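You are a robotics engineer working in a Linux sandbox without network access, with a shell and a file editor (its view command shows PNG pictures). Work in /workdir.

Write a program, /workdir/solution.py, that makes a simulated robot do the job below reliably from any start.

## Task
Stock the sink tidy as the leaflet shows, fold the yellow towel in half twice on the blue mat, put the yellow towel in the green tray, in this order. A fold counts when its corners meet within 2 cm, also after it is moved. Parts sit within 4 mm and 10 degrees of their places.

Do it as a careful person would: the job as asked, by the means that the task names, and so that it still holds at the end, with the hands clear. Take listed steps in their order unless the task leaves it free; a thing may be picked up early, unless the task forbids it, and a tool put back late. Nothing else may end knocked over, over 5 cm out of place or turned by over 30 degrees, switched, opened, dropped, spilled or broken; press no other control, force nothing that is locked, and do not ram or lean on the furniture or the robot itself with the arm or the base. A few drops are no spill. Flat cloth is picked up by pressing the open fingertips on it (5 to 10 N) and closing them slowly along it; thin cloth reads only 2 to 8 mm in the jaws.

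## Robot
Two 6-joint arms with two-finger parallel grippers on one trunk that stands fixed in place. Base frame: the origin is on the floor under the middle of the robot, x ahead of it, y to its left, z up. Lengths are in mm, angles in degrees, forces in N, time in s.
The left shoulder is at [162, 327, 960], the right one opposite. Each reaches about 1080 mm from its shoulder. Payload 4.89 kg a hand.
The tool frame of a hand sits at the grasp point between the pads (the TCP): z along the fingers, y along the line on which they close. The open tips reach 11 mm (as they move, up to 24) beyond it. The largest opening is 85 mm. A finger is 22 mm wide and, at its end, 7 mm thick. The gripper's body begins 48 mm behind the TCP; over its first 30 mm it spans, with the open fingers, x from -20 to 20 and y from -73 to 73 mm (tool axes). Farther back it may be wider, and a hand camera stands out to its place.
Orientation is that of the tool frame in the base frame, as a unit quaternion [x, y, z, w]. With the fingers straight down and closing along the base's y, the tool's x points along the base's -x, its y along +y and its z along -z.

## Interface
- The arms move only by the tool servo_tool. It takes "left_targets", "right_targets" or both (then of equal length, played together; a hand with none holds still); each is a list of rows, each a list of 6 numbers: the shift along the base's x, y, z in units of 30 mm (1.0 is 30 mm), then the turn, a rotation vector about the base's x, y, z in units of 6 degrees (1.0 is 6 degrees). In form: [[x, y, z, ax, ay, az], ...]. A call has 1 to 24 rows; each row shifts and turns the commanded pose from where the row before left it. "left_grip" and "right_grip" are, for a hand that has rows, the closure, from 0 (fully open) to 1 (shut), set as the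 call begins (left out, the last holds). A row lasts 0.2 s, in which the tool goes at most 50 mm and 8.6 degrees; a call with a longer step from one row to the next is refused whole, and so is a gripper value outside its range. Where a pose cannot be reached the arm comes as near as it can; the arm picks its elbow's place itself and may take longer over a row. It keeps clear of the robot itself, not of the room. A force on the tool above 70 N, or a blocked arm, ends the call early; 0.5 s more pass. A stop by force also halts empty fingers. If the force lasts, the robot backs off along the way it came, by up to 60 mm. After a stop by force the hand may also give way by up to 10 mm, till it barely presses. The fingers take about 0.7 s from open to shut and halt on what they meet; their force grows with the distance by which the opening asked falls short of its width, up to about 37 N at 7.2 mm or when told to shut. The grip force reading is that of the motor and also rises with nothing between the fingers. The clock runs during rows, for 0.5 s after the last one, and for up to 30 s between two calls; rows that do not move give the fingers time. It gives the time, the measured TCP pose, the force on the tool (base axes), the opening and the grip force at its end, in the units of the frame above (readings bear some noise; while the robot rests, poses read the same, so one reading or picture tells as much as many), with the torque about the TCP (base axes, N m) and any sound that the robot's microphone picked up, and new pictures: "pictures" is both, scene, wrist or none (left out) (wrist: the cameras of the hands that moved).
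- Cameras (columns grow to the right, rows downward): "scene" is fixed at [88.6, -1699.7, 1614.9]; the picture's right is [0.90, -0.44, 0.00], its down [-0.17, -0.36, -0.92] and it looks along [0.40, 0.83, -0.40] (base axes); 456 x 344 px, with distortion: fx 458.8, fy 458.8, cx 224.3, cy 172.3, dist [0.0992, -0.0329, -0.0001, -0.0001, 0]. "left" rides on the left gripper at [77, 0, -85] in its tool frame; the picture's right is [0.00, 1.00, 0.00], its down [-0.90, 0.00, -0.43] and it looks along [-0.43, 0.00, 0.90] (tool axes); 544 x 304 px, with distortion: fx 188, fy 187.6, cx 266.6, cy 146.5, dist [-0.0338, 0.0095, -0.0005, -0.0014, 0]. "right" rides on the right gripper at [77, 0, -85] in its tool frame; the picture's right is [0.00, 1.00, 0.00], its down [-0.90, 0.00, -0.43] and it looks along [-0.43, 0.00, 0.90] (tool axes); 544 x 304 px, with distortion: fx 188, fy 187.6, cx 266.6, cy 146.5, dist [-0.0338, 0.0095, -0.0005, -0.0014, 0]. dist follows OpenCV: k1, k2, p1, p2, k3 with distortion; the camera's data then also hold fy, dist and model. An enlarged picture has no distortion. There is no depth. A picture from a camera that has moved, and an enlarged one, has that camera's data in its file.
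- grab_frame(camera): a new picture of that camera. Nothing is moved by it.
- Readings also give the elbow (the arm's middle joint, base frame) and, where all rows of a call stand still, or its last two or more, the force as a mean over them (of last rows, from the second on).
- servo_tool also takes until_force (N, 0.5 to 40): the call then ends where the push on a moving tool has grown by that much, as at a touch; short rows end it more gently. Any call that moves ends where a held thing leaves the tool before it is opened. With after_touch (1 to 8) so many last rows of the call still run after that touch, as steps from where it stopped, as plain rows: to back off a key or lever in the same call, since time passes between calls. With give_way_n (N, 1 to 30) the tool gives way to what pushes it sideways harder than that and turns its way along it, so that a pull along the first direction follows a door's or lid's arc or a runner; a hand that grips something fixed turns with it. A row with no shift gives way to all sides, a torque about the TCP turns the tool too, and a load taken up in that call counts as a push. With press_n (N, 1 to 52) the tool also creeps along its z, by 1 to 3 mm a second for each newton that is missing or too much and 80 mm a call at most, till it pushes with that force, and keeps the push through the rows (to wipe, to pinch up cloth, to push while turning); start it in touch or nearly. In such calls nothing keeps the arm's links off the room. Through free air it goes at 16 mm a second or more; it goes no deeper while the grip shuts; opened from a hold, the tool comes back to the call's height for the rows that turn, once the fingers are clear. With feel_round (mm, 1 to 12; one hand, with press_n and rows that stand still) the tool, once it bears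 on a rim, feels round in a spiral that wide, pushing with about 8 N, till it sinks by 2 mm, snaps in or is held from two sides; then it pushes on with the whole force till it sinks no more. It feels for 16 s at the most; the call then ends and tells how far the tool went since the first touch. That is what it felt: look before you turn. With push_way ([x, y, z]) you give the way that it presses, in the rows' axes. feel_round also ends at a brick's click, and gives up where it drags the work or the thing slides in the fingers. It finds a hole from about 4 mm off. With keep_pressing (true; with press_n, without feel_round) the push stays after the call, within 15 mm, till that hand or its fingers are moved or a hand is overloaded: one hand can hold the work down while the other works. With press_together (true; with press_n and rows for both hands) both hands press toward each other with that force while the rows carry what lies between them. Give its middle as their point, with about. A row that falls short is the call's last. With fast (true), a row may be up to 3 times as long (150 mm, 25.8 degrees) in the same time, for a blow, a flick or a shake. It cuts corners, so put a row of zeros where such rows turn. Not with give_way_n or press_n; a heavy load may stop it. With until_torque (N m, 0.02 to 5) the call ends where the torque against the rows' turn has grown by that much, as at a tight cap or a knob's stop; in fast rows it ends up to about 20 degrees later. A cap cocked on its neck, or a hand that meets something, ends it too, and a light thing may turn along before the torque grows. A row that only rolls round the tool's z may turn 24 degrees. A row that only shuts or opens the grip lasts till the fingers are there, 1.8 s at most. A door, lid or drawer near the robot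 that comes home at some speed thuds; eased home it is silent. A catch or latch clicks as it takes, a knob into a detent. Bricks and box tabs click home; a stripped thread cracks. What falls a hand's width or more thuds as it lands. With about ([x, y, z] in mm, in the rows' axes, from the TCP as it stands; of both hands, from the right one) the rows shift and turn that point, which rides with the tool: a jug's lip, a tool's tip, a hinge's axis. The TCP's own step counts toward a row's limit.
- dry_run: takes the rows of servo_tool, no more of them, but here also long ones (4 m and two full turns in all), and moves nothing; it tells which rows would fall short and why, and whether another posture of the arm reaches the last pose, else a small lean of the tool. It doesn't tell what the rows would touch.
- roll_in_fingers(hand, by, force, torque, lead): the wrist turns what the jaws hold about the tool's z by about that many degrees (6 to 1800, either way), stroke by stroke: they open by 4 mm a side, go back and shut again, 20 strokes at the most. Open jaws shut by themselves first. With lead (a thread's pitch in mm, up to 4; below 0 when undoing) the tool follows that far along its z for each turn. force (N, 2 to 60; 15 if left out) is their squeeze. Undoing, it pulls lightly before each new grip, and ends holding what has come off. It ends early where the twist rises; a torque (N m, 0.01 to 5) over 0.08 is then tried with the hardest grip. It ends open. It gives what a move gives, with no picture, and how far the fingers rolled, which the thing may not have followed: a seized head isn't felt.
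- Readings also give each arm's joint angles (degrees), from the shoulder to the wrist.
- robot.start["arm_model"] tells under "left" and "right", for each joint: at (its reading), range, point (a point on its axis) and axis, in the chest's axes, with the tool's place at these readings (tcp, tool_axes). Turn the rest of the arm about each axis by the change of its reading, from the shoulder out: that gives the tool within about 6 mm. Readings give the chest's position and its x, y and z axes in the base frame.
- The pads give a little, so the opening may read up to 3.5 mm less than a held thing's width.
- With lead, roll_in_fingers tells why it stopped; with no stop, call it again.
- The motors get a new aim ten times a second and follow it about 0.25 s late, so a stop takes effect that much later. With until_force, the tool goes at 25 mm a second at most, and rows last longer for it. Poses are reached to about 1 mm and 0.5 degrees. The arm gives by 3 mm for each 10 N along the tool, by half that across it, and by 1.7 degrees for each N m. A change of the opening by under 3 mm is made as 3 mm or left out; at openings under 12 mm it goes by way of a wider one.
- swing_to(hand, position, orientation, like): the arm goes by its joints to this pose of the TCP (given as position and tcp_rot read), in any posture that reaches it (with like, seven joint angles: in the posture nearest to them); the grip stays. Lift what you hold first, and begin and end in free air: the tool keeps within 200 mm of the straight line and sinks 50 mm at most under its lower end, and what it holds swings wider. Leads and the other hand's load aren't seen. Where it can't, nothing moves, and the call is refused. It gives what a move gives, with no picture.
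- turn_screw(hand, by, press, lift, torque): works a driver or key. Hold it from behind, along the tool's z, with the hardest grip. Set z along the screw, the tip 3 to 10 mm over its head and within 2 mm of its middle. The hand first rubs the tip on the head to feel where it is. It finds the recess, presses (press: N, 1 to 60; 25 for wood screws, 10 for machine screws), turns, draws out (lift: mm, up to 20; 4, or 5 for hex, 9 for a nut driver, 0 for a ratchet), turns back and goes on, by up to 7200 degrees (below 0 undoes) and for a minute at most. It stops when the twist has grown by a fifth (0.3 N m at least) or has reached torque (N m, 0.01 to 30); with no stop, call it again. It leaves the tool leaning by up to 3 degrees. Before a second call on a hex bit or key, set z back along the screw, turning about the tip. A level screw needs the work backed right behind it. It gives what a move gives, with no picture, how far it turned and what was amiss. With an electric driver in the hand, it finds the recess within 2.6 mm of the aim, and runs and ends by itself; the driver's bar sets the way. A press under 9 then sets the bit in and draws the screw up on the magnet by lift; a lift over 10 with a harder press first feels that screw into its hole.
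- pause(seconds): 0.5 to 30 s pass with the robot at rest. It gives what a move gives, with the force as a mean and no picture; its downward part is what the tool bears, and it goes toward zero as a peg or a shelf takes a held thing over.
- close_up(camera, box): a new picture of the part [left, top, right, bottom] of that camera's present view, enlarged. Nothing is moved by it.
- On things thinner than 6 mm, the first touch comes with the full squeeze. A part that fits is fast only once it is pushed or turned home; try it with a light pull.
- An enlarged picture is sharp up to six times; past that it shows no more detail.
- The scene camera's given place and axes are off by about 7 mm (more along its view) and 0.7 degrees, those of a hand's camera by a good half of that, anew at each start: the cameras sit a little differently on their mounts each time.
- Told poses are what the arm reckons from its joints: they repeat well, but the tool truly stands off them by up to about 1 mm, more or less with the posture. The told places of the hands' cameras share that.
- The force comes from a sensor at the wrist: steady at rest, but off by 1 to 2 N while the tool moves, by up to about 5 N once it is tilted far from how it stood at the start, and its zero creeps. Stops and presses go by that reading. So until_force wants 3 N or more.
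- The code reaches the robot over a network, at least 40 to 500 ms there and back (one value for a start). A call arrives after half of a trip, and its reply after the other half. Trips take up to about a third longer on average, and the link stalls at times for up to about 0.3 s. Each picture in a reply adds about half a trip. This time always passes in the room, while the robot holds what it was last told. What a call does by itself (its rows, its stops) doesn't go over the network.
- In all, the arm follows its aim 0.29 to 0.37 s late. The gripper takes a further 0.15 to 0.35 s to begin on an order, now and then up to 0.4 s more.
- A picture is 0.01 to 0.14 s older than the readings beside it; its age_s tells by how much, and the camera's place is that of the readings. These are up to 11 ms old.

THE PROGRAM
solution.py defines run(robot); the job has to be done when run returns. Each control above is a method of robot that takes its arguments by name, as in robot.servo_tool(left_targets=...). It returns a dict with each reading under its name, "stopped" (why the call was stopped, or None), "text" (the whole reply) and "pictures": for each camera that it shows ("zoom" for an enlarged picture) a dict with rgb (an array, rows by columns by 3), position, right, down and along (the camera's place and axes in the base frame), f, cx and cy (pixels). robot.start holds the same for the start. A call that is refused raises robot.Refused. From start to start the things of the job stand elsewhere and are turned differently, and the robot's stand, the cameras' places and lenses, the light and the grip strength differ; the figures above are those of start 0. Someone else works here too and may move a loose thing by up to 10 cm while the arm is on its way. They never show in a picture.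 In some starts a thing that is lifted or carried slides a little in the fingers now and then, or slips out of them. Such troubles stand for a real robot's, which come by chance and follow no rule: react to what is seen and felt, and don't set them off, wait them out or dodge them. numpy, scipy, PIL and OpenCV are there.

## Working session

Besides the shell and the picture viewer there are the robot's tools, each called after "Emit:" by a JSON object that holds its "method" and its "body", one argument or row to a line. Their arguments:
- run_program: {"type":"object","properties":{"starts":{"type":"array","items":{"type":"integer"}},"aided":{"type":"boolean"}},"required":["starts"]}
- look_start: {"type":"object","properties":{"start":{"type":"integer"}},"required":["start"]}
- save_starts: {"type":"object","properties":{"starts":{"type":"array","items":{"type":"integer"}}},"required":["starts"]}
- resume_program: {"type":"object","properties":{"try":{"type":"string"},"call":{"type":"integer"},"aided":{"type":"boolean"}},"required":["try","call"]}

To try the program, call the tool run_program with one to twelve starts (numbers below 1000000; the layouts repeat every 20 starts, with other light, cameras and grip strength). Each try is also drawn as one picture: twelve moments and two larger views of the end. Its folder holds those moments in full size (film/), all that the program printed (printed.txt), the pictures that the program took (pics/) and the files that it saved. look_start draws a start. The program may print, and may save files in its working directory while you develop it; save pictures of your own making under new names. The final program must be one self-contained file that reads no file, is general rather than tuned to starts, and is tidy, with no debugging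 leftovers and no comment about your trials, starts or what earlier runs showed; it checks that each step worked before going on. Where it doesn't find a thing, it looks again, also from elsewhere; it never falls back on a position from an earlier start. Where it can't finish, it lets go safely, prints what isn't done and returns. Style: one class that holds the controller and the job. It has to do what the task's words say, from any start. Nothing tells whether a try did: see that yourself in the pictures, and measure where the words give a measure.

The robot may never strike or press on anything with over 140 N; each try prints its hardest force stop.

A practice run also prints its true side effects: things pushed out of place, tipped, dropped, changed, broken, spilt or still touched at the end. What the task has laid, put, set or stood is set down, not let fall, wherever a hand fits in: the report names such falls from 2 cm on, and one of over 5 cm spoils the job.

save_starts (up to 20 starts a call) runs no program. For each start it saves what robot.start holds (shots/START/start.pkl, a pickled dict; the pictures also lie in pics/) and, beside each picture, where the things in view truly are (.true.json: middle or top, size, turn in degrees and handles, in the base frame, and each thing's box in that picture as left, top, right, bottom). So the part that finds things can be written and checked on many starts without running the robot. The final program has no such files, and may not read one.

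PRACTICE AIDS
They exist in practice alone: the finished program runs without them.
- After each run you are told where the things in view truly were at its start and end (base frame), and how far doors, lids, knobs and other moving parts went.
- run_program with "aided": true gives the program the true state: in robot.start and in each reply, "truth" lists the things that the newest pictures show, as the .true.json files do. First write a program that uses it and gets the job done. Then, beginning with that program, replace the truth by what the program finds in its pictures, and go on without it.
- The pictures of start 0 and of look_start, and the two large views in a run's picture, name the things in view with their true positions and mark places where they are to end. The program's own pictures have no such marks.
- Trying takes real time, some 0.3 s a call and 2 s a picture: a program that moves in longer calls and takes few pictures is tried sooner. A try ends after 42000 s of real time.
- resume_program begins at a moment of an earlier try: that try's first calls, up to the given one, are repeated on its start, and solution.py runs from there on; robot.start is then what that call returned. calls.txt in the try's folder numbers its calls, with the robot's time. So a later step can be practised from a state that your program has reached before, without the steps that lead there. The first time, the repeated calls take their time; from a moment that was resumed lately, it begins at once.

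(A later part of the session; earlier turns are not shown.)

```bash
cd /workdir; cat src/cloth.py
```

```text
import itertools
from sight import *

WIDTH, LENGTH = 290.0, 392.0
DEPTH = 232.0
# Ways to pinch up cloth, stage by stage: the opening, and how far the hand rolls onto its outer finger.
CORNER = ((36, 2.5), (20, 4), (0, 8))
HEM = ((36, 5.5), (21, 8), (0, 14))
STACK = ((56, 5), (32, 8), (0, 12))


class Cloth:
    @staticmethod
    def grid(middle, half, z):
        x, y = np.meshgrid(*(np.arange(-half, half + 1.0) + value for value in middle))
        return np.dstack([x, y, 0 * x + z])

    def top_view(self, picture, middle, half, z=TABLE + 2):
        """The mat about a spot as seen from above, a pixel a millimetre: how surely each point shows the towel,
        shows the bare table, and shows one of the towel's white lines."""
        grid = self.grid(middle, half, z)
        pixels = self.project(picture, grid)
        rgb = self.sample(picture["rgb"].astype(np.float32), pixels)
        red, green, blue = cv2.split(rgb * self.gains[picture["hand"]] + 6)
        clear = self.sample(picture["clear"], pixels) > 0.99
        warmth = (red - blue) / (red + blue)
        yellow = (green > 1.42 * blue) & (red - green < 0.72 * (green - blue)) & (red > 0.9 * green)
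        yellow &= (grid[..., :2] - self.origin) @ self.back > 2
        yellow = cv2.morphologyEx(yellow.astype(np.uint8), cv2.MORPH_OPEN, np.ones((3, 3)))
        near = cv2.morphologyEx(yellow, cv2.MORPH_CLOSE, cv2.getStructuringElement(cv2.MORPH_ELLIPSE, (21, 21))) > 0
        towel = clear & ((yellow > 0) | near & ((warmth > 0.02) | (rgb.min(-1) > 235)))
        full = cv2.dilate(warmth * yellow, np.ones((13, 13)))
        stripe = np.clip(2.5 * (1 - warmth / np.maximum(full, 0.1)) - 0.5, 0, 1) * towel
        return np.dstack([towel, clear & ~towel, stripe]).astype(np.float32)

    def find_corners(self, picture, middle, half):
        """The towel's corners that lie flat and free on the table, best first, as (score, [x, y, first, second]):
        the towel lies anticlockwise from the first edge's bearing to the second's. A true corner is sharp and
        shows a plain square within two white lines."""
        layers = self.top_view(picture, middle, half)
        towel, bare, stripe = cv2.split(cv2.GaussianBlur(layers, (0, 0), 1.0))
        share = cv2.filter2D(layers[..., 0], -1, cv2.getStructuringElement(cv2.MORPH_ELLIPSE, (37, 37)) / 1030)
        run = np.arange(3.0, 32, 2)
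        square = np.stack(np.meshgrid(run[1:9], run[1:9]), -1).reshape(-1, 2)

        def mean(layer, points, places):
            places = np.atleast_2d(places)
            edges = self.heading(places[:, 2:]).transpose(1, 2, 0)
            return self.sample(layer, places[:, None, :2] + np.asarray(points) @ edges).mean(1)

        def beside(off):
            return np.c_[run, off + 0 * run], np.c_[off + 0 * run, run]

        found = []
        grid = np.stack(np.meshgrid(*[np.linspace(-1, 1, 5)] * 4), -1).reshape(-1, 4) * [1, 1, 2.5, 2.5]
        for contour in cv2.findContours(layers[..., 0].astype(np.uint8), cv2.RETR_EXTERNAL, cv2.CHAIN_APPROX_NONE)[0]:
            rim = contour[:, 0]
            shares = share[rim[:, 1], rim[:, 0]]
            lowest = np.min([np.roll(shares, k) for k in range(-8, 9)], 0)
            for k in np.flatnonzero((shares == lowest) & (shares < 0.4) & (len(rim) > 150)):
                inward = self.bearing(rim[(k + 20) % len(rim)] + rim[k - 20] - 2.0 * rim[k])
                place = np.r_[rim[k], inward - 43, inward + 43]
                for span in (5, 2.5, 1.2, 0.6):
                    tries = place + span * grid
                    fits = mean(towel, np.vstack(beside(1.5)), tries) + mean(bare, np.vstack(beside(-1.5)), tries) - 1
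                    fits -= np.maximum(np.abs(tries[:, 3] - tries[:, 2] - 86) - 6, 0) / 80
                    place = tries[np.argmax(fits)]
                lines = np.max([[mean(stripe, line, place)[0] for line in beside(off)] for off in range(24, 37)], 0)
                faults = 3 * mean(stripe, square, place) + 1.5 - mean(bare, np.vstack(beside(-8)), place)
                faults -= mean(towel, [(2, 2), (1.5, 4), (4, 1.5)], place) / 2
                found.append((fits.max() + lines.mean() / 2 + lines.min() / 2 - faults[0], place + [*(middle - half), 0, 0]))
        found.sort(key=lambda corner: -corner[0])
        return [(score, place) for k, (score, place) in enumerate(found)
                if all(np.linalg.norm((place - better)[:2]) > 10 for _, better in found[:k])]

    def look_down(self, hand, middle, reach):
        return self.look(hand, self.ring(TABLE, reach) + [*middle, 0])

    def find_outline(self, hand, middle, reach, z=TABLE + 2):
        """The points of the towel's outline about a spot, as a hand's camera shows it."""
        towel = self.top_view(self.look_down(hand, middle, reach), middle, reach, z)[..., 0]
        contours = cv2.findContours(towel.astype(np.uint8), cv2.RETR_EXTERNAL, cv2.CHAIN_APPROX_NONE)[0]
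        if not contours:
            raise Trouble("the towel is not where it was")
        return max(contours, key=cv2.contourArea)[:, 0] + middle - reach

    def tips_of(self, rim, chord):
        """The tips of an outline, sharpest first, as (point, bearing into the cloth, angle)."""
        first, second = (np.degrees(np.arctan2(*(np.roll(rim, step, 0) - rim).T[::-1])) for step in (chord, -chord))
        angle = (second - first) % 360
        sharp = (angle > 40) & (angle < 122) & (angle == np.min([np.roll(angle, k) for k in range(-10, 11)], 0))
        tips = []
        for k in np.flatnonzero(sharp & (len(rim) > 4 * chord)):
            close, inward = np.roll(rim, 8 - k, 0)[:17], first[k] + angle[k] / 2
            tips.append((close[np.argmin(close @ self.heading(inward))], inward, angle[k]))
        return sorted(tips, key=lambda tip: tip[2])

    def find_tip(self, hand, near, way, reach=40, chord=22):
        """The tip of the towel, within reach of a spot, that points along `way` and sticks out farthest, or None."""
        tips = [tip for tip in self.tips_of(self.find_outline(hand, near, reach + 35), chord)
                if np.linalg.norm(tip[0] - near) < reach and self.unit(way) @ self.heading(tip[1]) < -0.5]
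        return max(tips, key=lambda tip: tip[0] @ way, default=None)

    def look_over(self, hand, middle, height):
        self.park(OTHER[hand])
        self.view(hand, middle, height, self.near_turn(self.bearing(self.aside), 0, 180))

    def find_tray(self, hand):
        """Sights the green tray from above."""
        middle = self.blocks["green tray"][0]
        self.look_over(hand, middle, 280)
        picture = self.look(hand)
        filled = self.tint(picture, ["green", "moss"])
        green = np.min([self.sample(filled, self.project(picture, self.grid(middle, 300, TABLE + z))) for z in (10, 28)], 0)
        box = self.patch(green > 0.5, self.grid(middle, 300, 0), 20000)
        if box is None:
            raise Trouble("the green tray was not found")
        self.blocks["green tray"] = (*box, TABLE + 28)

    @staticmethod
    def near_turn(angle, near, period=360):
        return near + (angle - near + period / 2) % period - period / 2

    def spot(self, depth, across=0.0):
        """A point of the mat: so far behind its front edge, and so far to the left of the free lane's middle."""
        return self.origin + depth * self.back + (self.lane + across) * self.aside

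    def find_lane(self):
        """Chooses the strip of the mat to work on: clear of the trays, and near both arms."""
        self.lane, lanes = 0.0, np.arange(-330, 331, 5.0)
        strip = np.array([[*self.spot(depth, across), 0] for depth in range(0, 301, 25) for across in np.linspace(-145, 145, 7)])
        strips = strip + lanes[:, None, None] * np.r_[self.aside, 0]
        away = np.linalg.norm(strips.mean(1)[:, :2] - (600, -80), axis=1)
        self.lane = lanes[np.argmin(away / 5 - np.minimum(self.distance(strips).min(1), 30))]

    def over(self, depth, across, height, yaw, lean=(0.0, 0.0)):
        return self.pose(self.spot(depth, across), TABLE + height, yaw, lean), None

    def pinch_poses(self, grips, stages, flip):
        """The poses at which pinches begin, pitched as far as it takes to keep all their stages in reach."""
        (opening, first), wishes, rolls = stages[0], {}, {}
        for hand, (point, inward, yaw) in grips.items():
            rolls[hand] = first if inward @ (point - [60, 420 * SIDE[hand]]) > 0 else stages[-1][1]
            wishes[hand] = self.pose(point + inward * opening / 2, TABLE + 1, yaw, inward * rolls[hand]), self.heading(yaw)
        poses = self.fit(wishes, opening, flip)
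        for hand, q in poses.items():
            pitch = q[4:] @ wishes[hand][1]
            q += np.r_[wishes[hand][1] * np.clip(pitch / 1.5, -8, 8), 11 * abs(np.sin(np.radians(pitch))), 0, (first - rolls[hand]) * grips[hand][1]]
        return poses

    def pinch(self, grips, stages):
        """Pinches up cloth for {hand: (where the outer finger sets down, the way to the inner one, yaw)}. At an edge
        the outer finger pushes the layers up against the inner one. Returns whether each hand holds cloth."""
        poses = self.pinch_poses(grips, stages, False)
        opening, roll = stages[0]
        for hand in sorted(poses, key=lambda hand: np.linalg.norm((self.where(hand) - poses[hand])[:2])):
            self.travel(hand, poses[hand] + [0, 0, 50, 0, 0, 0], opening, TABLE + 80)
        free = {hand: self.state[hand + "_ft_force"][2] for hand in grips}
        self.must(self.move({hand: [q + [0, 0, 16, 0, 0, 0], q + [0, 0, 8, 0, 0, 0], q] for hand, q in poses.items()}, step=18))
        for _ in range(3):
            self.servo(press_n=6, **{hand + "_targets": STILL * 3 for hand in grips})
            if all(self.state[hand + "_ft_force"][2] - free[hand] > 3.3 for hand in grips):
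                break
        for gap, lean in stages[1:]:
            count = max(2, int((opening - gap) / 4)) if lean else 2
            shift = (opening - gap) / 2 * (gap > 0) - TIP * np.radians(lean - roll)
            order = {}
            for hand, (_, (x, y), _) in grips.items():
                row = np.r_[np.array([x, y, 0]) * shift / 30, np.array([y, -x, 0]) * (lean - roll) / 6] / count
                order.update({hand + "_targets": [row.tolist()] * count, hand + "_grip": 1 - gap / 85})
            self.servo(press_n=6, **order)
            opening, roll = gap, lean
        self.move({hand: [self.where(hand) + [0, 0, 4, 0, 0, 0]] for hand in grips}, gap=0, rest=2)
        return self.holds(grips)

    def holds(self, hands):
        return all(self.state[hand + "_finger_gap"] > 0.6 for hand in hands)

    def let_go(self, hands, opening=32, way=(0, 0)):
        self.jaws(hands, opening, rows=2)
        now = {hand: self.where(hand) for hand in hands}
        self.move({hand: [q + [*np.multiply(way, 5), 28, 0, 0, 0], self.options(hand, q + [*np.multiply(way, 15), 90, 0, 0, 0])[0][0]]
                   for hand, q in now.items()}, step=22)

    def hover(self, grips, stages, flip=False):
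        """Brings the hands above their grips, to look from close by. Returns their yaws."""
        opening = stages[0][0]
        poses = self.fit({hand: (q + [0, 0, 80, 0, 0, 0], None) for hand, q in self.pinch_poses(grips, stages, flip).items()}, opening)
        for hand in sorted(poses, key=lambda hand: np.linalg.norm((self.where(hand) - poses[hand])[:2])):
            self.travel(hand, poses[hand], opening)
        return {hand: q[3] for hand, q in poses.items()}

    def glide(self, poses, way, path, **options):
        """Moves the hands together through places (ahead along `way`, up) counted from these poses."""
        self.must(self.follow([{hand: (q + [*way * ahead, up, 0, 0, 0], None) for hand, q in poses.items()} for ahead, up in path], **options))
        if not self.holds(poses):
            raise Trouble("the towel slipped out of the fingers")

    def azimuth(self, hand, point):
        """The yaw at which the wrist is in the middle of its range."""
        return self.bearing(point[:2] - [60, 420 * SIDE[hand]]) + 8 * SIDE[hand]

    def take_first(self, hand, corners, final):
        """Pinches the best of these corners of the lying towel, so that the edge in the jaws' line points to the
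        mat's front once the hand's yaw is `final`."""
        def grip(corner):
            second, arm = (corner[2] + corner[3]) / 2 + 45, corner[:2] - [60, 420 * SIDE[hand]]
            skew = np.clip(self.near_turn(self.bearing(arm) + 90 - second, 0, 180), -15, 15) * np.clip(np.linalg.norm(arm) / 50 - 18, 0, 1)
            inward = self.heading(second + skew)
            yaw = self.near_turn(final + second + skew - self.bearing(-self.back), self.azimuth(hand, corner))
            return {hand: (corner[:2] + (12 + skew / 3) * self.heading(corner[2]) - (4 + abs(skew) / 5) * inward, inward, yaw)}

        for score, corner in corners[:3]:
            for _ in range(3 * (abs(grip(corner)[hand][2] - self.azimuth(hand, corner)) < 165)):
                self.hover(grip(corner), CORNER)
                places = [place for again, place in self.find_corners(self.look_down(hand, corner[:2], 75), corner[:2], 90)
                          if again > score - 1 and np.linalg.norm(place[:2] - corner[:2]) < 30 and abs(self.near_turn(place[2] - corner[2], 0)) < 35]
                if not places:
                    break
                corner = places[0]
                if self.pinch(grip(corner), CORNER):
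                    return
                self.let_go([hand], 36)
        raise Trouble("no corner of the towel could be taken")

    def take_other(self, hand, tip):
        """Pinches another tip of the lying towel: across it if it is narrow, else along its edge. Returns the yaw
        that turns the edge in the jaws' line to the mat's front, or None."""
        def grip(point, axis, angle):
            narrow = angle < 74
            way = axis - (90 if narrow else 45)
            turn = self.near_turn(self.bearing(-self.back) - way, 0)
            yaw = self.near_turn(way + 90, self.azimuth(hand, point) - turn / 2, 180)
            return {hand: (point + 11 * self.heading(way + 90) - (20 if narrow else 4) * self.heading(way), self.heading(way), yaw)}, yaw + turn

        for _ in range(3):
            self.hover(grip(*tip)[0], CORNER)
            tip = self.find_tip(hand, tip[0], -self.heading(tip[1]), 30, 30)
            if tip is None:
                return None
            if self.pinch(grip(*tip)[0], CORNER):
                return grip(*tip)[1]
            self.let_go([hand], 36)

    def take_tip(self, hand):
        """Pinches the tip that sticks out to the right of the trailing towel. Returns the yaw that turns its long
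        edge towards the back, or None."""
        def grip(point, inward, _):
            turn = self.near_turn(self.bearing(self.back) + 35 - inward, 0)
            yaw = self.near_turn(inward + 90, self.azimuth(hand, point) - turn / 2, 180)
            return {hand: (point - 3 * self.heading(inward), self.heading(inward), yaw)}, yaw + turn

        tip = self.find_tip(hand, self.spot(112, -70), -self.aside - self.back / 5, 82)
        if tip is None:
            return None
        self.hover(grip(*tip)[0], CORNER)
        tip = self.find_tip(hand, tip[0], -self.heading(tip[1]), 25)
        if tip is not None and self.pinch(grip(*tip)[0], CORNER):
            return grip(*tip)[1]
        self.let_go([hand], 36)

    def take_second(self, far, near, final):
        """Trails the towel from its held corner, turned differently each time, till the other corner of the long
        edge lies free. Takes that, and pulls the edge taut. Returns the span and the yaw of the second hand."""
        watch = self.near_turn(self.bearing(self.aside), 0, 180)
        aside = self.over(-90, 220, 260, watch)
        away = -20 * SIDE[far] * np.array([0.0, 1.0]) * abs(self.back[0])
        self.follow([{far: (self.where(far) + [0, 0, 80, 0, 0, 0], None)}])
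        for turn in (130, 155, 105, 170, 130, 90):
            yaw = final - turn
            self.follow([{far: self.over(170, 0, 380, (yaw + self.where(far)[3]) / 2), near: aside},
                         {far: self.over(55, 0, 495, yaw), near: aside}], rest=4)
            if not self.holds([far]):
                raise Trouble("the towel slipped out of the fingers")
            self.follow([{far: self.over(depth, 0, height, yaw), near: aside} for depth, height in ((55, 440), (90, 395), (165, 320))]
                        + [{far: self.over(275, 0, 230, yaw, away), near: self.over(60, -20, 200, watch)}], step=34, rest=1)
            second = self.take_tip(near)
            if second is not None:
                self.follow([{far: (self.where(far), None), near: (self.where(near) + [0, 0, 50, 0, 0, 0], None)},
                             {far: (self.where(far), None), near: self.over(DEPTH - 250, 0, 200, second)},
                             {far: self.over(DEPTH, 0, 330, final), near: self.over(DEPTH - 300, 0, 330, second)}], step=36, rest=2)
                span = self.stretch(near, -105 * self.back)
                if 315 < span < 398:
                    return span, second
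                self.jaws([near], 36, rows=2)
        raise Trouble("the second corner of the towel was not found")

    def stretch(self, hand, shift):
        """Parts the hands till the edge between them is taut. Returns how far apart they are."""
        self.move({hand: [self.where(hand) + [*shift, 0, 0, 0, 0]]}, step=4.4, until_force=3.5)
        return np.linalg.norm((self.where("left") - self.where("right"))[:2]) * self.holds(HANDS)

    def lay(self, ends, way, length):
        """Lays down cloth that hangs so far from the hands: they move along `way` to their poses `ends`, so that it
        trails flat behind them."""
        start = -length - 16
        self.glide(ends, way, [(start, length + 55)], step=30, rest=2)
        self.glide(ends, way, [(start, length + 25), (start + 3, length + 8), (start + 0.2 * length, 0.93 * length + 2),
                               (start + 0.62 * length, 0.58 * length + 3), (-11, 26), (0, 12)], step=12 + length / 14)

    def spread_out(self):
        """Lays the towel down with a short edge flat at the back."""
        far = "left" if self.back[1] > 0.5 else "right"
        near = OTHER[far]
        final = self.near_turn(self.bearing(self.aside), 85 - 20 * SIDE[far], 180)
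        middle = self.spot(200)
        self.look_over(near, middle, 300)
        self.calibrate(near)
        corners = self.find_corners(self.look_down(near, middle, 280), middle, 290)
        if not corners:
            raise Trouble("no corner of the towel was seen")
        best = corners[0][1][:2]
        tips = [tip for tip in self.tips_of(self.find_outline(near, middle, 280), 30) if np.linalg.norm(tip[0] - best) > 100]
        second = self.take_other(near, tips[0]) if tips else None
        if second is None:
            self.park(near)
        else:
            now = self.where(near)
            away = self.unit(now[:2] + 35 * self.aside - best)
            self.follow([{near: (now + [0, 0, 30, 0, 0, 0], None)},
                         {near: (self.pose(best + 235 * away, TABLE + 45, now[3], -22 * away), None)}], step=25)
        self.take_first(far, corners, final)
        if second is not None:
            def abreast(depth, span, height):
                return {far: self.over(depth, -span / 2, height, final), near: self.over(depth, span / 2, height, second)}

            self.follow([{hand: (self.where(hand) + [0, 0, 70, 0, 0, 0], None) for hand in HANDS}, abreast(170, 225, 270),
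                         abreast(75, 225, 425)], step=32, rest=2)
            span = self.stretch(near, 75 * self.aside)
            if 235 < span < 295:
                self.lay({hand: q for hand, (q, _) in abreast(DEPTH, span - 8, 0).items()}, self.back, 145)
                self.let_go(HANDS, way=self.back)
                return
            self.jaws([near], 36, rows=2)
        span, second = self.take_second(far, near, final)
        self.lay({far: self.over(DEPTH, 12 - WIDTH / 2, 0, final)[0], near: self.over(DEPTH - span + 8, 12 - WIDTH / 2, 0, second)[0]},
                 -self.aside, WIDTH - 10)
        self.let_go(HANDS, way=self.back)

    @staticmethod
    def left_of(way):
        return np.array([-way[1], way[0]])

    def sight_ends(self, ends, way, reach=40):
        """Has each hand's camera find its end {hand: point} of an edge that faces `way`. None if one is missing."""
        middle = sum(ends.values()) / 2
        tips = {hand: self.find_tip(hand, point, way + self.unit(point - middle), reach) for hand, point in ends.items()}
        return None if None in tips.values() else {hand: tip[0] for hand, tip in tips.items()}

    def facing(self, ends, way):
        """The middle of an edge, its length, and the way that it faces."""
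        across = self.left_of(self.unit(ends["left"] - ends["right"]))
        return sum(ends.values()) / 2, np.linalg.norm(ends["left"] - ends["right"]), across * np.sign(across @ way)

    def take_edge(self, way, width, stages, aslant):
        """Pinches both ends of the towel's edge that faces `way`: square to the edge, or aslant. Returns the ends."""
        def grip(hand, ends, near):
            middle, _, out = self.facing(ends, way)
            along = self.unit(middle - ends[hand])
            slant = aslant or along @ self.back > 0.7
            inward = self.unit(slant * along - out)
            return ends[hand] - self.clearance * inward + 13 * (1 - slant) * along, inward, self.near_turn(self.bearing(inward) + 90, near, 180)

        self.look_over("right", self.spot(160), 260)
        rim = self.find_outline("right", self.spot(160), 240)
        tips = [rim[np.argmax(rim @ (way + side * self.left_of(way)))] for side in (1, -1)]
        ends = dict(zip(HANDS, sorted(tips, key=lambda point: point @ [1, -1])))
        if abs(self.facing(ends, way)[1] - width) > 28:
            raise Trouble("the towel does not lie flat")
        for _ in range(3):
            yaws = self.hover({hand: grip(hand, ends, 0) for hand in HANDS}, stages, flip=True)
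            ends = self.sight_ends(ends, way)
            if not ends:
                break
            if self.pinch({hand: grip(hand, ends, yaws[hand]) for hand in HANDS}, stages):
                return ends
            self.let_go(HANDS, way=way)
        raise Trouble("the towel's edge was not gripped at both ends")

    def fold(self, held, way, length, end, drag):
        """Lifts the edge that the hands hold, trails the opposite one down at `end`, lays half the towel out from
        there against `way`, and brings the held edge back onto the other."""
        now = {hand: self.where(hand) for hand in HANDS}
        middle, span, out = self.facing({hand: q[:2] for hand, q in now.items()}, way)
        sides = {hand: np.sign((q[:2] - middle) @ self.left_of(out)) for hand, q in now.items()}

        def abreast(middle, way):
            turn = self.near_turn(self.bearing(way) - self.bearing(out), 0)
            return {hand: self.pose(middle + sides[hand] * self.left_of(way) * (span / 2 + 1), TABLE, q[3] + turn,
                                    self.heading(q[3] + turn) * (q[4:] @ self.heading(q[3]))) for hand, q in now.items()}

        inset, width = (self.facing(held, way)[0] - middle) @ out, self.facing(held, way)[1]
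        hang, poses = length - inset, abreast(end, way)
        self.glide(abreast(middle, out), way, [(0, 60)], step=16)
        for _ in range(3):
            self.glide(poses, way, [(drag, hang + 30)], step=30, rest=3)
            self.glide(poses, way, [(drag - 4, hang + 3), (drag - 45, hang - 20), (-0.2 * length, hang - 35)]
                       + [(-ahead * length, up * length) for ahead, up in ((0.53, 0.51), (0.52, 0.46), (0.32, 0.28), (0.19, 0.15))], step=22, rest=1)
            ends = self.sight_ends({hand: end + way * drag / 2 + sides[hand] * self.left_of(way) * width / 2 for hand in HANDS}, way, 52)
            if ends and self.facing(ends, way)[1] > width - 18:
                break
            self.glide(poses, way, [(-0.2 * length, length / 2)], step=30)
        else:
            raise Trouble("the towel's lower half did not lie flat")
        middle, _, faces = self.facing(ends, way)
        self.glide(abreast(middle, faces), faces, [(-inset - 9, 32), (7 - inset, 12)], step=12, rest=1)
        self.let_go(HANDS, way=faces)

    def plan_carry(self):
        """The hand that carries the towel, the bearing of the folded towel's diagonal in the tray, and where the
        hand lets go."""
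        middle, angle = self.blocks["green tray"][:2]
        plans = []
        for hand, turn, skew, shift in itertools.product(HANDS, (0, 180), (0, -8, 8), (0, -12, 12)):
            diagonal = self.near_turn(angle, self.bearing(-self.back), 180) - 36.5 + turn + skew
            poses = [self.pose(middle + self.heading(diagonal) * (ahead + shift), TABLE + z, self.near_turn(diagonal - 90, 0, 180))
                     for ahead, z in ((115, 230), (-100, 45))]
            cost = sum(self.options(hand, q)[1][0] for q in poses) + turn / 12 + 2 * abs(skew) + abs(shift)
            plans.append((cost, hand, diagonal, tuple(poses[1][:2])))
        return min(plans)[1:]

    def put_in_tray(self):
        """Pinches the four corners together and lays the hanging towel into the green tray."""
        self.find_tray(self.plan_carry()[0])
        hand, diagonal, end = self.plan_carry()
        self.look_over(hand, self.spot(130), 220)
        rim = self.find_outline(hand, self.spot(130), 200)
        inward = self.unit(3 * self.aside - 4 * self.back)
        corner = rim[np.argmin(rim @ inward)]
        turn = self.near_turn(diagonal - self.bearing(inward), 0)
        yaw = self.near_turn(self.bearing(inward) - 90, self.azimuth(hand, corner) - turn / 2, 180)
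        self.hover({hand: (corner - 3 * inward, inward, yaw)}, STACK)
        tip = self.find_tip(hand, corner, -inward)
        if tip is None or not self.pinch({hand: (tip[0] - 3 * inward, inward, yaw)}, STACK):
            raise Trouble("the towel's corners were not gripped")
        self.glide({hand: self.pose(self.where(hand), TABLE, yaw)}, inward, [(10, 55), (45, 150), (110, 275)], step=26)
        self.blocks["green tray"] = (*self.blocks["green tray"][:3], FOOT)
        self.lay({hand: self.pose(end, FOOT + 4, yaw + turn)}, -self.heading(diagonal), 205)
        self.let_go([hand], way=-self.heading(diagonal))
        self.look_over(hand, self.blocks["green tray"][0], 250)
        self.find_outline(hand, self.blocks["green tray"][0], 200, FOOT + 4)

    def fold_towel(self):
        self.find_lane()
        self.spread_out()
        self.clearance = 4
        self.fold(self.take_edge(self.back, WIDTH, CORNER, False), self.back, LENGTH, self.spot(212), 60)
        self.clearance = self.variant[2]
        self.fold(self.take_edge(-self.aside, LENGTH / 2, *self.variant[:2]), -self.aside, WIDTH, self.spot(140, -55), 30)
        self.put_in_tray()
```

```bash
cd /workdir; cat src/motion.py; cat dev6.py dev7.py dev5.py
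```

```text
import numpy as np
from scipy.spatial.transform import Rotation as Rot

HANDS = ("left", "right")
SIDE = {"left": 1, "right": -1}
OTHER = {"left": "right", "right": "left"}
TABLE = 740.0
TIP = 24.0
DOWN = Rot.from_quat([0, 1, 0, 0])
STILL = [[0.0] * 6]
UP = np.array([0.0, 0.0, 1.0])


class Trouble(Exception):
    """A step did not go as planned."""


class Motion:
    # A pose is [x, y, z, yaw, lean x, lean y]: the place of the shut fingertips, the turn of the hand about
    # the vertical, and the angles by which the fingers point away from straight down.

    @staticmethod
    def heading(angle):
        return np.array([np.cos(np.radians(angle)), np.sin(np.radians(angle))])

    @staticmethod
    def bearing(v):
        return float(np.degrees(np.arctan2(v[1], v[0])))

    @staticmethod
    def unit(v):
        return np.asarray(v, float) / np.linalg.norm(v)

    @staticmethod
    def pose(xy, z, yaw=0.0, lean=(0.0, 0.0)):
        return np.array([xy[0], xy[1], z, yaw, lean[0], lean[1]], float)

    @staticmethod
    def rotation(q):
        q = np.asarray(q)
        zero = np.zeros_like(q[..., 3])
        lean = Rot.from_rotvec(np.stack([q[..., 5], -q[..., 4], zero], -1), degrees=True)
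        return lean * Rot.from_rotvec(np.stack([zero, zero, q[..., 3]], -1), degrees=True) * DOWN

    def where(self, hand):
        rot = Rot.from_quat(self.state[hand + "_tcp_rot"])
        z = rot.apply(UP)
        lean = z[:2] / max(1e-9, np.hypot(*z[:2])) * np.degrees(np.arccos(np.clip(-z[2], -1, 1)))
        yaw = (self.rotation([0, 0, 0, 0, *lean]) * DOWN.inv()).inv() * rot * DOWN.inv()
        joints = self.state[hand + "_joint angles"]
        rough = (joints[6] - joints[0]) * SIDE[hand]
        yaw = rough + (yaw.as_rotvec(degrees=True)[2] - rough + 180) % 360 - 180
        return np.r_[self.state[hand + "_position"] + TIP * z, yaw, lean]

    def arm(self, hand, poses, gap):
        """Balls (centres, radii) that cover the arm at each pose, and how far it is from full stretch."""
        poses = np.atleast_2d(poses)
        axes = self.rotation(poses).as_matrix()
        z, side = axes[:, :, 2], SIDE[hand]
        tcp = poses[:, :3] - TIP * z
        base = np.array([60.0, 420.0 * side, 960.0])
        wrist = tcp - 242 * z
        reach = np.maximum(np.hypot(*(wrist - base)[:, :2].T), 140)
        turn = np.arctan2(*(wrist - base)[:, 1::-1].T) + side * np.arcsin(134 / reach)
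        ahead = np.c_[np.cos(turn), np.sin(turn), 0 * turn]
        across = np.cross(UP, ahead)
        inward = -side * across
        link = np.cross(z, across)
        link /= np.linalg.norm(link, axis=1)[:, None]
        joint = wrist - 100 * link - 134 * inward
        span = np.linalg.norm(joint - base, axis=1)
        along = (joint - base) / span[:, None]
        short = np.clip(span, 60, 816)
        part = (425 ** 2 - 392 ** 2 + short ** 2) / (2 * short)
        elbow = base + along * part[:, None] + np.cross(along, across) * np.sqrt(np.maximum(425 ** 2 - part ** 2, 0))[:, None]
        half = gap / 2
        body = [(0, s * y, back, r) for s in (1, -1) for y, back, r in
                ((half + 5, 5, 12), (half + 9, -20, 14), (half * 0.55 + 28, -52, 21), (32, -80, 21))]
        body += [(0, 0, -85, 34), (0, 0, -120, 40), (0, 0, -160, 42), (0, 0, -200, 42), (0, 0, -242, 44),
                 (0, 0, -265, 42), (77, 0, -95, 27), (50, 0, -115, 22)]
        body = np.array(body, float)
        balls = [tcp[:, None] + np.einsum("nij,kj->nki", axes, body[:, :3])]
        radii = list(body[:, 3])
        for start, end, count, radius in ((wrist - 120 * link, wrist - 40 * link, 3, 43),
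                                          (joint - 15 * inward, joint + 90 * inward, 3, 43),
                                          (joint, elbow, 9, 44), (elbow, elbow + 140 * inward, 3, 62),
                                          (elbow + 138 * inward, base + 138 * inward, 7, 56)):
            balls.append(start[:, None] + (end - start)[:, None] * np.linspace(0, 1, count)[:, None])
            radii += [radius] * count
        twist = np.abs(poses[:, 3] - np.degrees(turn))
        return np.concatenate(balls, 1), np.array(radii), np.minimum(817 - span, 3 * (175 - twist))

    def room(self, hand, poses, gap):
        """The least distance, at each pose, of the arm from the room's things, and from the end of its reach."""
        balls, radii, slack = self.arm(hand, poses, gap)
        balls, radii = balls[:, :-10], radii[:-10]
        free = (balls[:, :, 2] - radii - TABLE)[:, [2, 3, *range(6, len(radii))]].min(1)
        return np.minimum(free, (self.distance(balls) - radii).min(1)), slack

    def distance(self, points):
        """How far points are from the things on the table."""
        least = np.full(points.shape[:-1], 999.0)
        for centre, angle, size, top in self.blocks.values():
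            c, s = self.heading(angle)
            d = points[..., :2] - centre
            out = np.stack([np.abs(d @ [c, s]) - size[0] / 2, np.abs(d @ [-s, c]) - size[1] / 2, points[..., 2] - top], -1)
            least = np.minimum(least, np.linalg.norm(np.maximum(out, 0), axis=-1) + np.minimum(out.max(-1), 0))
        return least

    def apart(self, left, right, gap):
        """The least distance between the arms for each pair of poses."""
        a, radii, _ = self.arm("left", left, gap)
        b = self.arm("right", right, gap)[0]
        square = (a * a).sum(-1)[:, :, None] + (b * b).sum(-1)[:, None] - 2 * a @ b.transpose(0, 2, 1)
        return (np.sqrt(np.maximum(square, 0)) - radii[:, None] - radii).min((1, 2))

    def servo(self, **order):
        reply = self.robot.servo_tool(**order)
        self.state.update(reply)
        return reply

    def spread(self, ways, step, turn=8.2):
        """The poses, row by row, that lead the hands through their waypoints together."""
        rows = {hand: [self.where(hand)] for hand in ways}
        for goals in zip(*ways.values()):
            count = 1.0
            for hand, goal in zip(ways, goals):
                fine = np.linspace(rows[hand][-1], goal, 9)
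                rots = self.rotation(fine)
                shifts = np.linalg.norm(np.diff(fine[:, :3] - TIP * rots.apply(UP), axis=0), axis=1)
                angles = np.degrees((rots[1:] * rots[:-1].inv()).magnitude())
                count = max(count, 8 * shifts.max() / step, 8 * angles.max() / turn)
            count = int(np.ceil(count))
            for hand, goal in zip(ways, goals):
                rows[hand] += list(np.linspace(rows[hand][-1], goal, count + 1)[1:])
        return {hand: np.array(poses) for hand, poses in rows.items()}

    def move(self, ways, step=46, gap=None, rest=0, **options):
        """Leads each hand through its waypoints. Returns why the move was stopped, or None."""
        rows = {}
        for hand, poses in self.spread(ways, step).items():
            rots = self.rotation(poses)
            shifts = np.diff(poses[:, :3] - TIP * rots.apply(UP), axis=0) / 30
            turns = (rots[1:] * rots[:-1].inv()).as_rotvec(degrees=True) / 6
            rows[hand] = np.c_[shifts, turns].tolist() + STILL * rest
        total = len(rows[hand])
        size = int(np.ceil(total / np.ceil(total / 24)))
        for first in range(0, total, size):
            order = {hand + "_targets": rows[hand][first:first + size] for hand in ways}
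            if gap is not None:
                order.update({hand + "_grip": max(0.0, 1 - gap / 85) for hand in ways})
            stopped = self.servo(**order, **options)["stopped"]
            if stopped:
                return stopped
        if max(np.linalg.norm((self.where(hand) - ways[hand][-1])[:3]) for hand in ways) > 15:
            return "fell short"
        return None

    def options(self, hand, q, way=None, gap=0.0, flip=False):
        """The best poses, with their costs, that lean a pose along `way` or turn it by half turns till it is in
        reach and clear."""
        outward = self.unit(q[:2] - [60, 420 * SIDE[hand]])
        way = outward if way is None else way
        lean, turn = (a.ravel() for a in np.meshgrid(np.arange(-36.0, 64, 4), np.arange(-360, 361, 180) if flip else 0))
        poses = q + np.c_[np.zeros((len(lean), 3)), turn, np.outer(lean, way)]
        free, slack = self.room(hand, poses, gap)
        cost = np.abs(lean) + 4 * np.maximum(0, 13 - slack) + 4 * np.maximum(0, 14 - free)
        cost += flip * (np.abs(poses[:, 3]) + np.abs(poses[:, 3] - self.where(hand)[3])) / 30
        poses[:, :2] -= np.outer(np.clip(6 - slack, 0, 40), outward)
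        best = np.argsort(cost)[:12 + 12 * flip]
        return poses[best], cost[best]

    def fit(self, wishes, gap=0.0, flip=False):
        """For {hand: (pose, way to lean)}: the best poses that also keep the arms apart."""
        (left, first), (right, second) = (self.options(hand, *wishes[hand], gap, flip) if hand in wishes else
                                          (self.where(hand)[None], np.zeros(1)) for hand in HANDS)
        i, j = np.indices((len(left), len(right))).reshape(2, -1)
        k = np.argmin(first[i] + second[j] + 2 * np.maximum(0, [[15], [40]] - self.apart(left[i], right[j], gap)).sum(0))
        return {hand: q for hand, q in zip(HANDS, (left[i[k]], right[j[k]])) if hand in wishes}

    def follow(self, wishes, **options):
        """Moves through a list of wishes as fit takes them."""
        steps = [self.fit(wish, options.get("gap") or 0.0) for wish in wishes]
        return self.move({hand: [step[hand] for step in steps] for hand in steps[0]}, **options)

    def travel(self, hand, goal, gap, least=0.0):
        """Takes an empty hand to a pose: over the things on the table, clear of the other arm and no lower than `least`."""
        now, other = self.where(hand), self.where(OTHER[hand])
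        home = self.unit([60, 420 * SIDE[hand]] - (now + goal)[:2] / 2)
        bow = np.outer([0, 0.8, 1, 0.8, 0], [*home, 0, 0, 0, 0])
        plans = []
        for rise, wide in sorted(np.ndindex(10, 3), key=sum):
            z = max(least, min(now[2], goal[2])) + 35 * rise
            for ends in ([max(z, now[2]), max(z, goal[2])], [z, z]):
                over = np.linspace(np.r_[now[:2], ends[0], now[3:]], np.r_[goal[:2], ends[1], goal[3:]], 5) + 90 * wide * bow
                over = [q if slack > 8 else self.options(hand, q, None, gap)[0][0] for q, slack in zip(over, self.arm(hand, over, gap)[2])]
                way = np.array([now, *over, goal])
                poses = np.linspace(way[:-1], way[1:], 4, axis=1).reshape(-1, 6)
                free, slack = self.room(hand, poses[4:-4], gap)
                pair = (poses, other[None]) if hand == "left" else (other[None], poses)
                fault = max(0, 12 - free.min()) + max(0, 10 - self.apart(*pair, gap)[1:-1].min()) + max(0, 2 - slack.min())
                plans.append((40 * fault + np.linalg.norm(np.diff(way[:, :3], axis=0), axis=1).sum(), way))
            if min(cost for cost, _ in plans) < np.abs(goal - now)[:3].sum() + 70 * (rise + wide):
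                break
        way = min(plans, key=lambda plan: plan[0])[1]
        bends = np.abs(np.diff(way, 2, axis=0)).max(1) > 1e-6
        way = [q for q, before, bend in zip(way[1:], way, [*bends, True]) if bend and np.abs(q - before).max() > 1]
        self.must(self.move({hand: way or [goal]}, gap=gap, rest=1))

    @staticmethod
    def must(stopped):
        if stopped:
            raise Trouble("a move ended early: " + stopped)

    def park(self, hand):
        """Takes an empty hand out of the way."""
        self.travel(hand, self.pose((430, 470 * SIDE[hand]), 1090), self.state[hand + "_finger_gap"])

    def jaws(self, hands, gap, rows=1):
        order = {hand + "_targets": STILL * rows for hand in hands}
        self.servo(**order, **{hand + "_grip": max(0.0, 1 - gap / 85) for hand in hands})
"""cloth logging harness: uses truth only for printing"""
from dev5 import *
from cloth import *
from devlib import index
class CLog(Log):
    C=None
    def wf(s,p):
        p=np.atleast_2d(p); d=p[:,:2]-s.spot(0); return np.c_[d@s.back,d@s.aside,p[:,2:3]-741]
    def corners(s):
        t=[t for t in s.truth or [] if t['name']=='yellow towel']
        if t: s.C=np.array(t[0]['own_corners']); s.op=t[0]['lies_open']; return s.C
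    def peek(s,tag):
        r=s.robot.grab_frame(camera='scene'); s.k+=1; cv2.imwrite(f'{s.k:03d}_{tag}.png',r['pictures']['scene']['rgb'][:,:,::-1]); c=s.corners()
        if c is not None: s.say('PEEK',tag,I(s.wf(c)),s.op)
        return c
    def intool(s,h,c):
        q=s.where(h); return I(s.rotation(q).inv().apply(c-q[:3]))
    def find_corners(s,p,m,half):
        r=super().find_corners(p,m,half); c=s.corners(); o=[]
        for sc,pl in r[:3]:
            if c is None: o.append((round(float(sc),2),)); continue
            d=np.linalg.norm(c[:,:2]-pl[:2],axis=1); i=d.argmin(); o.append((round(float(sc),2),f'c{i}',round(d[i]),int(c[i,2]-741),I(pl[2:]-s.bearing(s.back))))
        s.say('CORN',sys._getframe(1).f_code.co_name,o,'c2',c is not None and I(s.wf(c[2])[0])); return r
    def servo(s,**o):
        r=super().servo(**o)
        if 'press_n' in o: s.say('   press',r['t'],[(round(float(s.where(h)[2]-TABLE),1),r[h+'_finger_gap'],r[h+'_grasp_force'],r[h+'_ft_force'][2]) for h in HANDS if h+'_targets' in o])
        return r
    def pinch(s,grips,stages):
        r=super().pinch(grips,stages); s.say('PINCH',stages[0],{h[0]:(I(s.wf(s.where(h))[0]),I(s.where(h)[3:]),s.state[h+'_finger_gap']) for h in grips},'t',s.state['t'],'call',s.calls); return r
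    def held(s,c,hands): return [(h[0],int(i),s.intool(h,c[i])) for h in hands for i in range(4) if np.linalg.norm(c[i]-s.where(h)[:3])<45]
    def glide(s,poses,way,path,**k):
        super().glide(poses,way,path,**k); who=sys._getframe(1).f_code.co_name
        if who=='fold' and path==[(0,60)]:
            for h in poses: s.look_down(h,poses[h][:2],90)
            c=s.corners(); s.say('LIFT',c is not None and (I(s.wf(c)),s.held(c,poses)),'call',s.calls)
        if who=='fold' and (k.get('rest')==3 or path[-1][1]==12) or who=='lay' and (len(path)>1 or len(poses)==1):
            c=s.peek(who+('_hang' if path[-1][1]>100 else '_down')); s.say('HELD',c is not None and s.held(c,poses),'t',s.state['t'],'call',s.calls)
    def find_tip(s,hand,near,way,reach=40,chord=22):
        r=super().find_tip(hand,near,way,reach,chord); c=s.corners(); who=sys._getframe(1).f_code.co_name; who=sys._getframe(2).f_code.co_name if who=='sight_ends' else who
        p=near if r is None else r[0]
        s.say('TIP',who,hand[0],r is not None and (I(s.wf(p)[0]),round(s.near_turn(r[1]-s.bearing(s.back),0)),round(r[2])),c is not None and [(i,I(s.wf(c[i])[0]-[*s.wf(p)[0],0])) for i in range(4) if np.linalg.norm(c[i,:2]-p)<60 and c[i,2]<785]); return r

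    def stretch(s,hand,shift):
        f0=[s.state[h+'_ft_force'] for h in HANDS]; r=super().stretch(hand,shift); f1=[s.state[h+'_ft_force'] for h in HANDS]; c=s.peek('taut')
        s.say('TAUT',round(r),R1((np.array(f1)-f0)[:,:2]@s.unit(shift)),c is not None and [(int(i),s.intool(h,c[i])) for h in HANDS for i in [np.linalg.norm(c-s.where(h)[:3],axis=1).argmin()]]); return r

    def find_outline(s,hand,middle,reach,z=TABLE+2):
        o=super().find_outline(hand,middle,reach,z); c=s.corners(); who=sys._getframe(1).f_code.co_name
        if c is not None and who!='find_tip':
            D=lambda i,j: round(np.linalg.norm(c[i]-c[j]))
            s.say('SHEET',who,I(s.wf(c)),s.op,'d12,d03',D(1,2),D(0,3),'spread',max(D(i,j) for i in range(4) for j in range(4)),'t',s.state['t'],'call',s.calls)
        return o
    def find_tray(s,hand):
        b=s.blocks['green tray']; super().find_tray(hand); a=s.blocks['green tray']; t=s.T.get('linen tray')
        s.say('TRAY',[(I(x[0]-t['top'][:2]),round((x[1]-t['yaw'])%180-90,1),I(x[2])) for x in (b,a)] if t else (b,a))
    def find_lane(s):
        super().find_lane(); s.say('LANE',I(s.spot(140)))
"""helpers for resumed cloth experiments"""
from dev6 import *
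import glob,re,ast
class Res(CLog):
    def restore(s,robot,run,k=-1):
        s.setup(robot); D=pickle.load(open(sorted(glob.glob(f'/workdir/runs/{run}/[0-9]*.pkl'))[k],'rb')); vars(s).update(D['me'])
        for h,m in re.findall(r'mount (\w+) (\[.*?\])',open(f'/workdir/runs/{run}/log.txt').read()): s.mounts[h]=(np.array(ast.literal_eval(m)),0.5)
        if not hasattr(s,'lane'): s.lane=(np.array(ast.literal_eval(re.findall(r'LANE (.*)',open(f'/workdir/runs/{run}/log.txt').read())[0]))-s.origin)@s.aside
        s.wait(0.5); s.robot.start=dict(s.state,pictures={h:robot.grab_frame(camera=h)['pictures'][h] for h in HANDS})
    def zoom(s,tag,p,half=120,cam='scene'):
        if cam=='scene':
            if not hasattr(s,'scene'): s.scene=s.robot.grab_frame(camera='scene')['pictures']['scene']
            u=s.project(s.scene,np.array(p,float)); r=half*s.scene['f']/np.linalg.norm(np.array(p)-s.scene['position'])
            z=s.robot.close_up(camera='scene',box=[int(u[0]-r),int(u[1]-r*.75),int(u[0]+r),int(u[1]+r*.75)])['pictures']['zoom']
        else: z=Sight.look(s,cam,s.ring(p[2],half)+[*p[:2],0])
        s.k+=1; cv2.imwrite(f'{s.k:03d}_{tag}.png',z['rgb'][:,:,::-1]); c=s.corners()
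        if c is not None: s.say('ZOOM',tag,I(s.wf(c)),s.op,'t',s.state['t'],'call',s.calls); print(tag,I(s.wf(c)),s.state['t'],s.calls)
        return c
    def wait(s,t): s.state.update(s.robot.pause(seconds=t))
"""logging harness: uses truth only for printing"""
import sys; sys.path[:0]=['/workdir','/workdir/src']
from tidy import *
import pickle,traceback
I=lambda a: np.round(a).astype(int).tolist()
R1=lambda a: np.round(a,1).tolist()
NM=dict(zip(PARTS,('small dish soap bottle','wooden palm brush','black sink stopper','blue scouring block','pink soap bar')))
class Spy:
    def __init__(s,robot,job): s.r=robot; s.job=job; s.start=robot.start; s.Refused=robot.Refused
    def __getattr__(s,k):
        def f(**a):
            r=getattr(s.r,k)(**a); s.job.calls+=1
            for t in r.get('truth') or []: s.job.T[t['name']]=t
            if r.get('truth') is not None and r.get('pictures'): s.job.truth=r['truth']
            if k=='servo_tool' and (r['stopped'] or 'feel_round' in a or 'sound' in r['text'] or 'reach' in r['text']):
                s.job.say('   !',r['t'],(r['stopped'] or '')[:70],[l[:200] for l in r['text'].split('\n') if not l.startswith(('left_','right_','t:','chest','left joints','right joints','stopped'))][:4])
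            return r
        return f
class Log:
    def setup(s,robot):
        s.calls=0; s.T={}; s.k=0; s.truth=None; s.log=open('log.txt','w'); s.robot=Spy(robot,s); s.state=dict(robot.start); s.blocks={}; s.parts={}; s.mounts={h:(np.zeros(4),-1) for h in HANDS}; s.gains={h:np.ones(3,np.float32) for h in HANDS}
    def say(s,*a): print(*a,file=s.log,flush=True)
    def look(s,hand,points=None,raw=False):
        p=super().look(hand,points,raw); s.k+=1; who=sys._getframe(1).f_code.co_name
        f=sys._getframe(1)
        while who in('close_look','look_down','find_outline','find_tip','sight_ends'): f=f.f_back; who=f.f_code.co_name
        name=f'{s.k:03d}_{who}{hand[0]}'; p['name']=name
        pickle.dump({'pic':p,'state':{k:v for k,v in s.state.items() if k not in('pictures','arm_model')},'truth':s.truth,'me':{k:v for k,v in vars(s).items() if k in('back','aside','origin','blocks','tidy','parts','lane','gains','mounts')}},open(name+'.pkl','wb'))
        s.say(' pic',name,'call',s.calls); return p
    def move(s,ways,step=46,gap=None,**k):
        P=s.spread(ways,step); n=len(next(iter(P.values()))); g=gap if gap is not None else 30
        w=[(h[0],I([x.min() for x in s.room(h,P[h],g)])) for h in P]; ap=s.apart(*[P[h] if h in P else np.repeat(s.where(h)[None],n,0) for h in HANDS],g).min()
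        r=super().move(ways,step,gap,**k); e=R1([np.linalg.norm((s.where(h)-ways[h][-1])[:3]) for h in ways])
        s.say('  mv',sys._getframe(1).f_code.co_name,s.state['t'],{h[0]:I(ways[h][-1]) for h in ways},w,'ap',round(ap),'err',e,'gap',[s.state[h+'_finger_gap'] for h in HANDS],(r or '')[:40])
        return r
    def err(s,name,place,add=0):
        t=s.T.get(name)
        if t is None or place is None: return place if place is None else I(place)
        d=place[:2]-t['centre'][:2]; a=s.heading(s.T['white sink tidy']['yaw']+90) if 'white sink tidy' in s.T else np.array([1,0])
        return R1([d@a,d@[-a[1],a[0]],(place[2]-t['yaw']-90+90)%180-90])
    def find_part(s,picture,name,near,reach,foot=FOOT):
        r=super().find_part(picture,name,near,reach,foot); s.say('   part',name,s.err(NM[name],r),'score',round(float(s.sc),2),round(float(s.ct),2)); return r
    def find_tidy(s,*a):
        r=super().find_tidy(*a); s.say('   tidy',s.err('white sink tidy',r),'score',round(float(s.sc),2),round(float(s.ct),2)); return r
    def see_socket(s,name,picture):
        try: super().see_socket(name,picture)
        finally:
            t=s.T.get('white sink tidy'); a=s.heading(t['yaw']+90); d=s.socket(name)[:2]-t['centre'][:2]
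            s.say('   socket',name,R1([d@a-PARTS[name][5],d@[-a[1],a[0]],(s.tidy[2]-t['yaw'])%180-90]),round(float(s.ct),2))
    def search(s,*a):
        r=super().search(*a); s.sc=r[1]; return r
    def survey(s):
        super().survey(); s.say('survey back',np.round(s.back,3),'origin',I(s.origin),{k:(I(v[0]),round(v[1]),I(v[2])) for k,v in s.blocks.items() if isinstance(k,str)},'')
    def take(s,name,hand):
        r=super().take(name,hand); s.say('TOOK',name,r,s.state[hand+'_finger_gap'],s.state[hand+'_grasp_force']); return r
    def jaws(s,hands,gap,rows=1):
        super().jaws(hands,gap,rows); s.say('  jaws',gap,[(s.state[h+'_finger_gap'],s.state[h+'_grasp_force']) for h in hands])
    def bias(s):
        s.nb=getattr(s,'nb',0)+1; b=3*s.heading(s.nb*100); s.say('BIAS',R1(b)); return np.r_[b,0,0,0,0]
    def seated(s,name,hand):
        r=super().seated(name,hand); t=s.T.get(NM[name]); w=s.T.get('white sink tidy')
        if t and w:
            a=s.heading(w['yaw']+90); d=np.array(t['centre'][:2])-w['centre'][:2]; s.say('SEATED',name,r,R1([d@a-PARTS[name][5],d@[-a[1],a[0]]]),t['foot_top_z'],t['tilt'],'t',s.state['t'])
        return r
    def snap(s,*a):
        r=super().snap(*a); s.ct=r[1]; return r
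    def calibrate(s,hand):
        super().calibrate(hand); s.say('   mount',hand,R1(s.mounts[hand][0]),round(float(s.mounts[hand][1]),2),round(float(s.ct),2))
```

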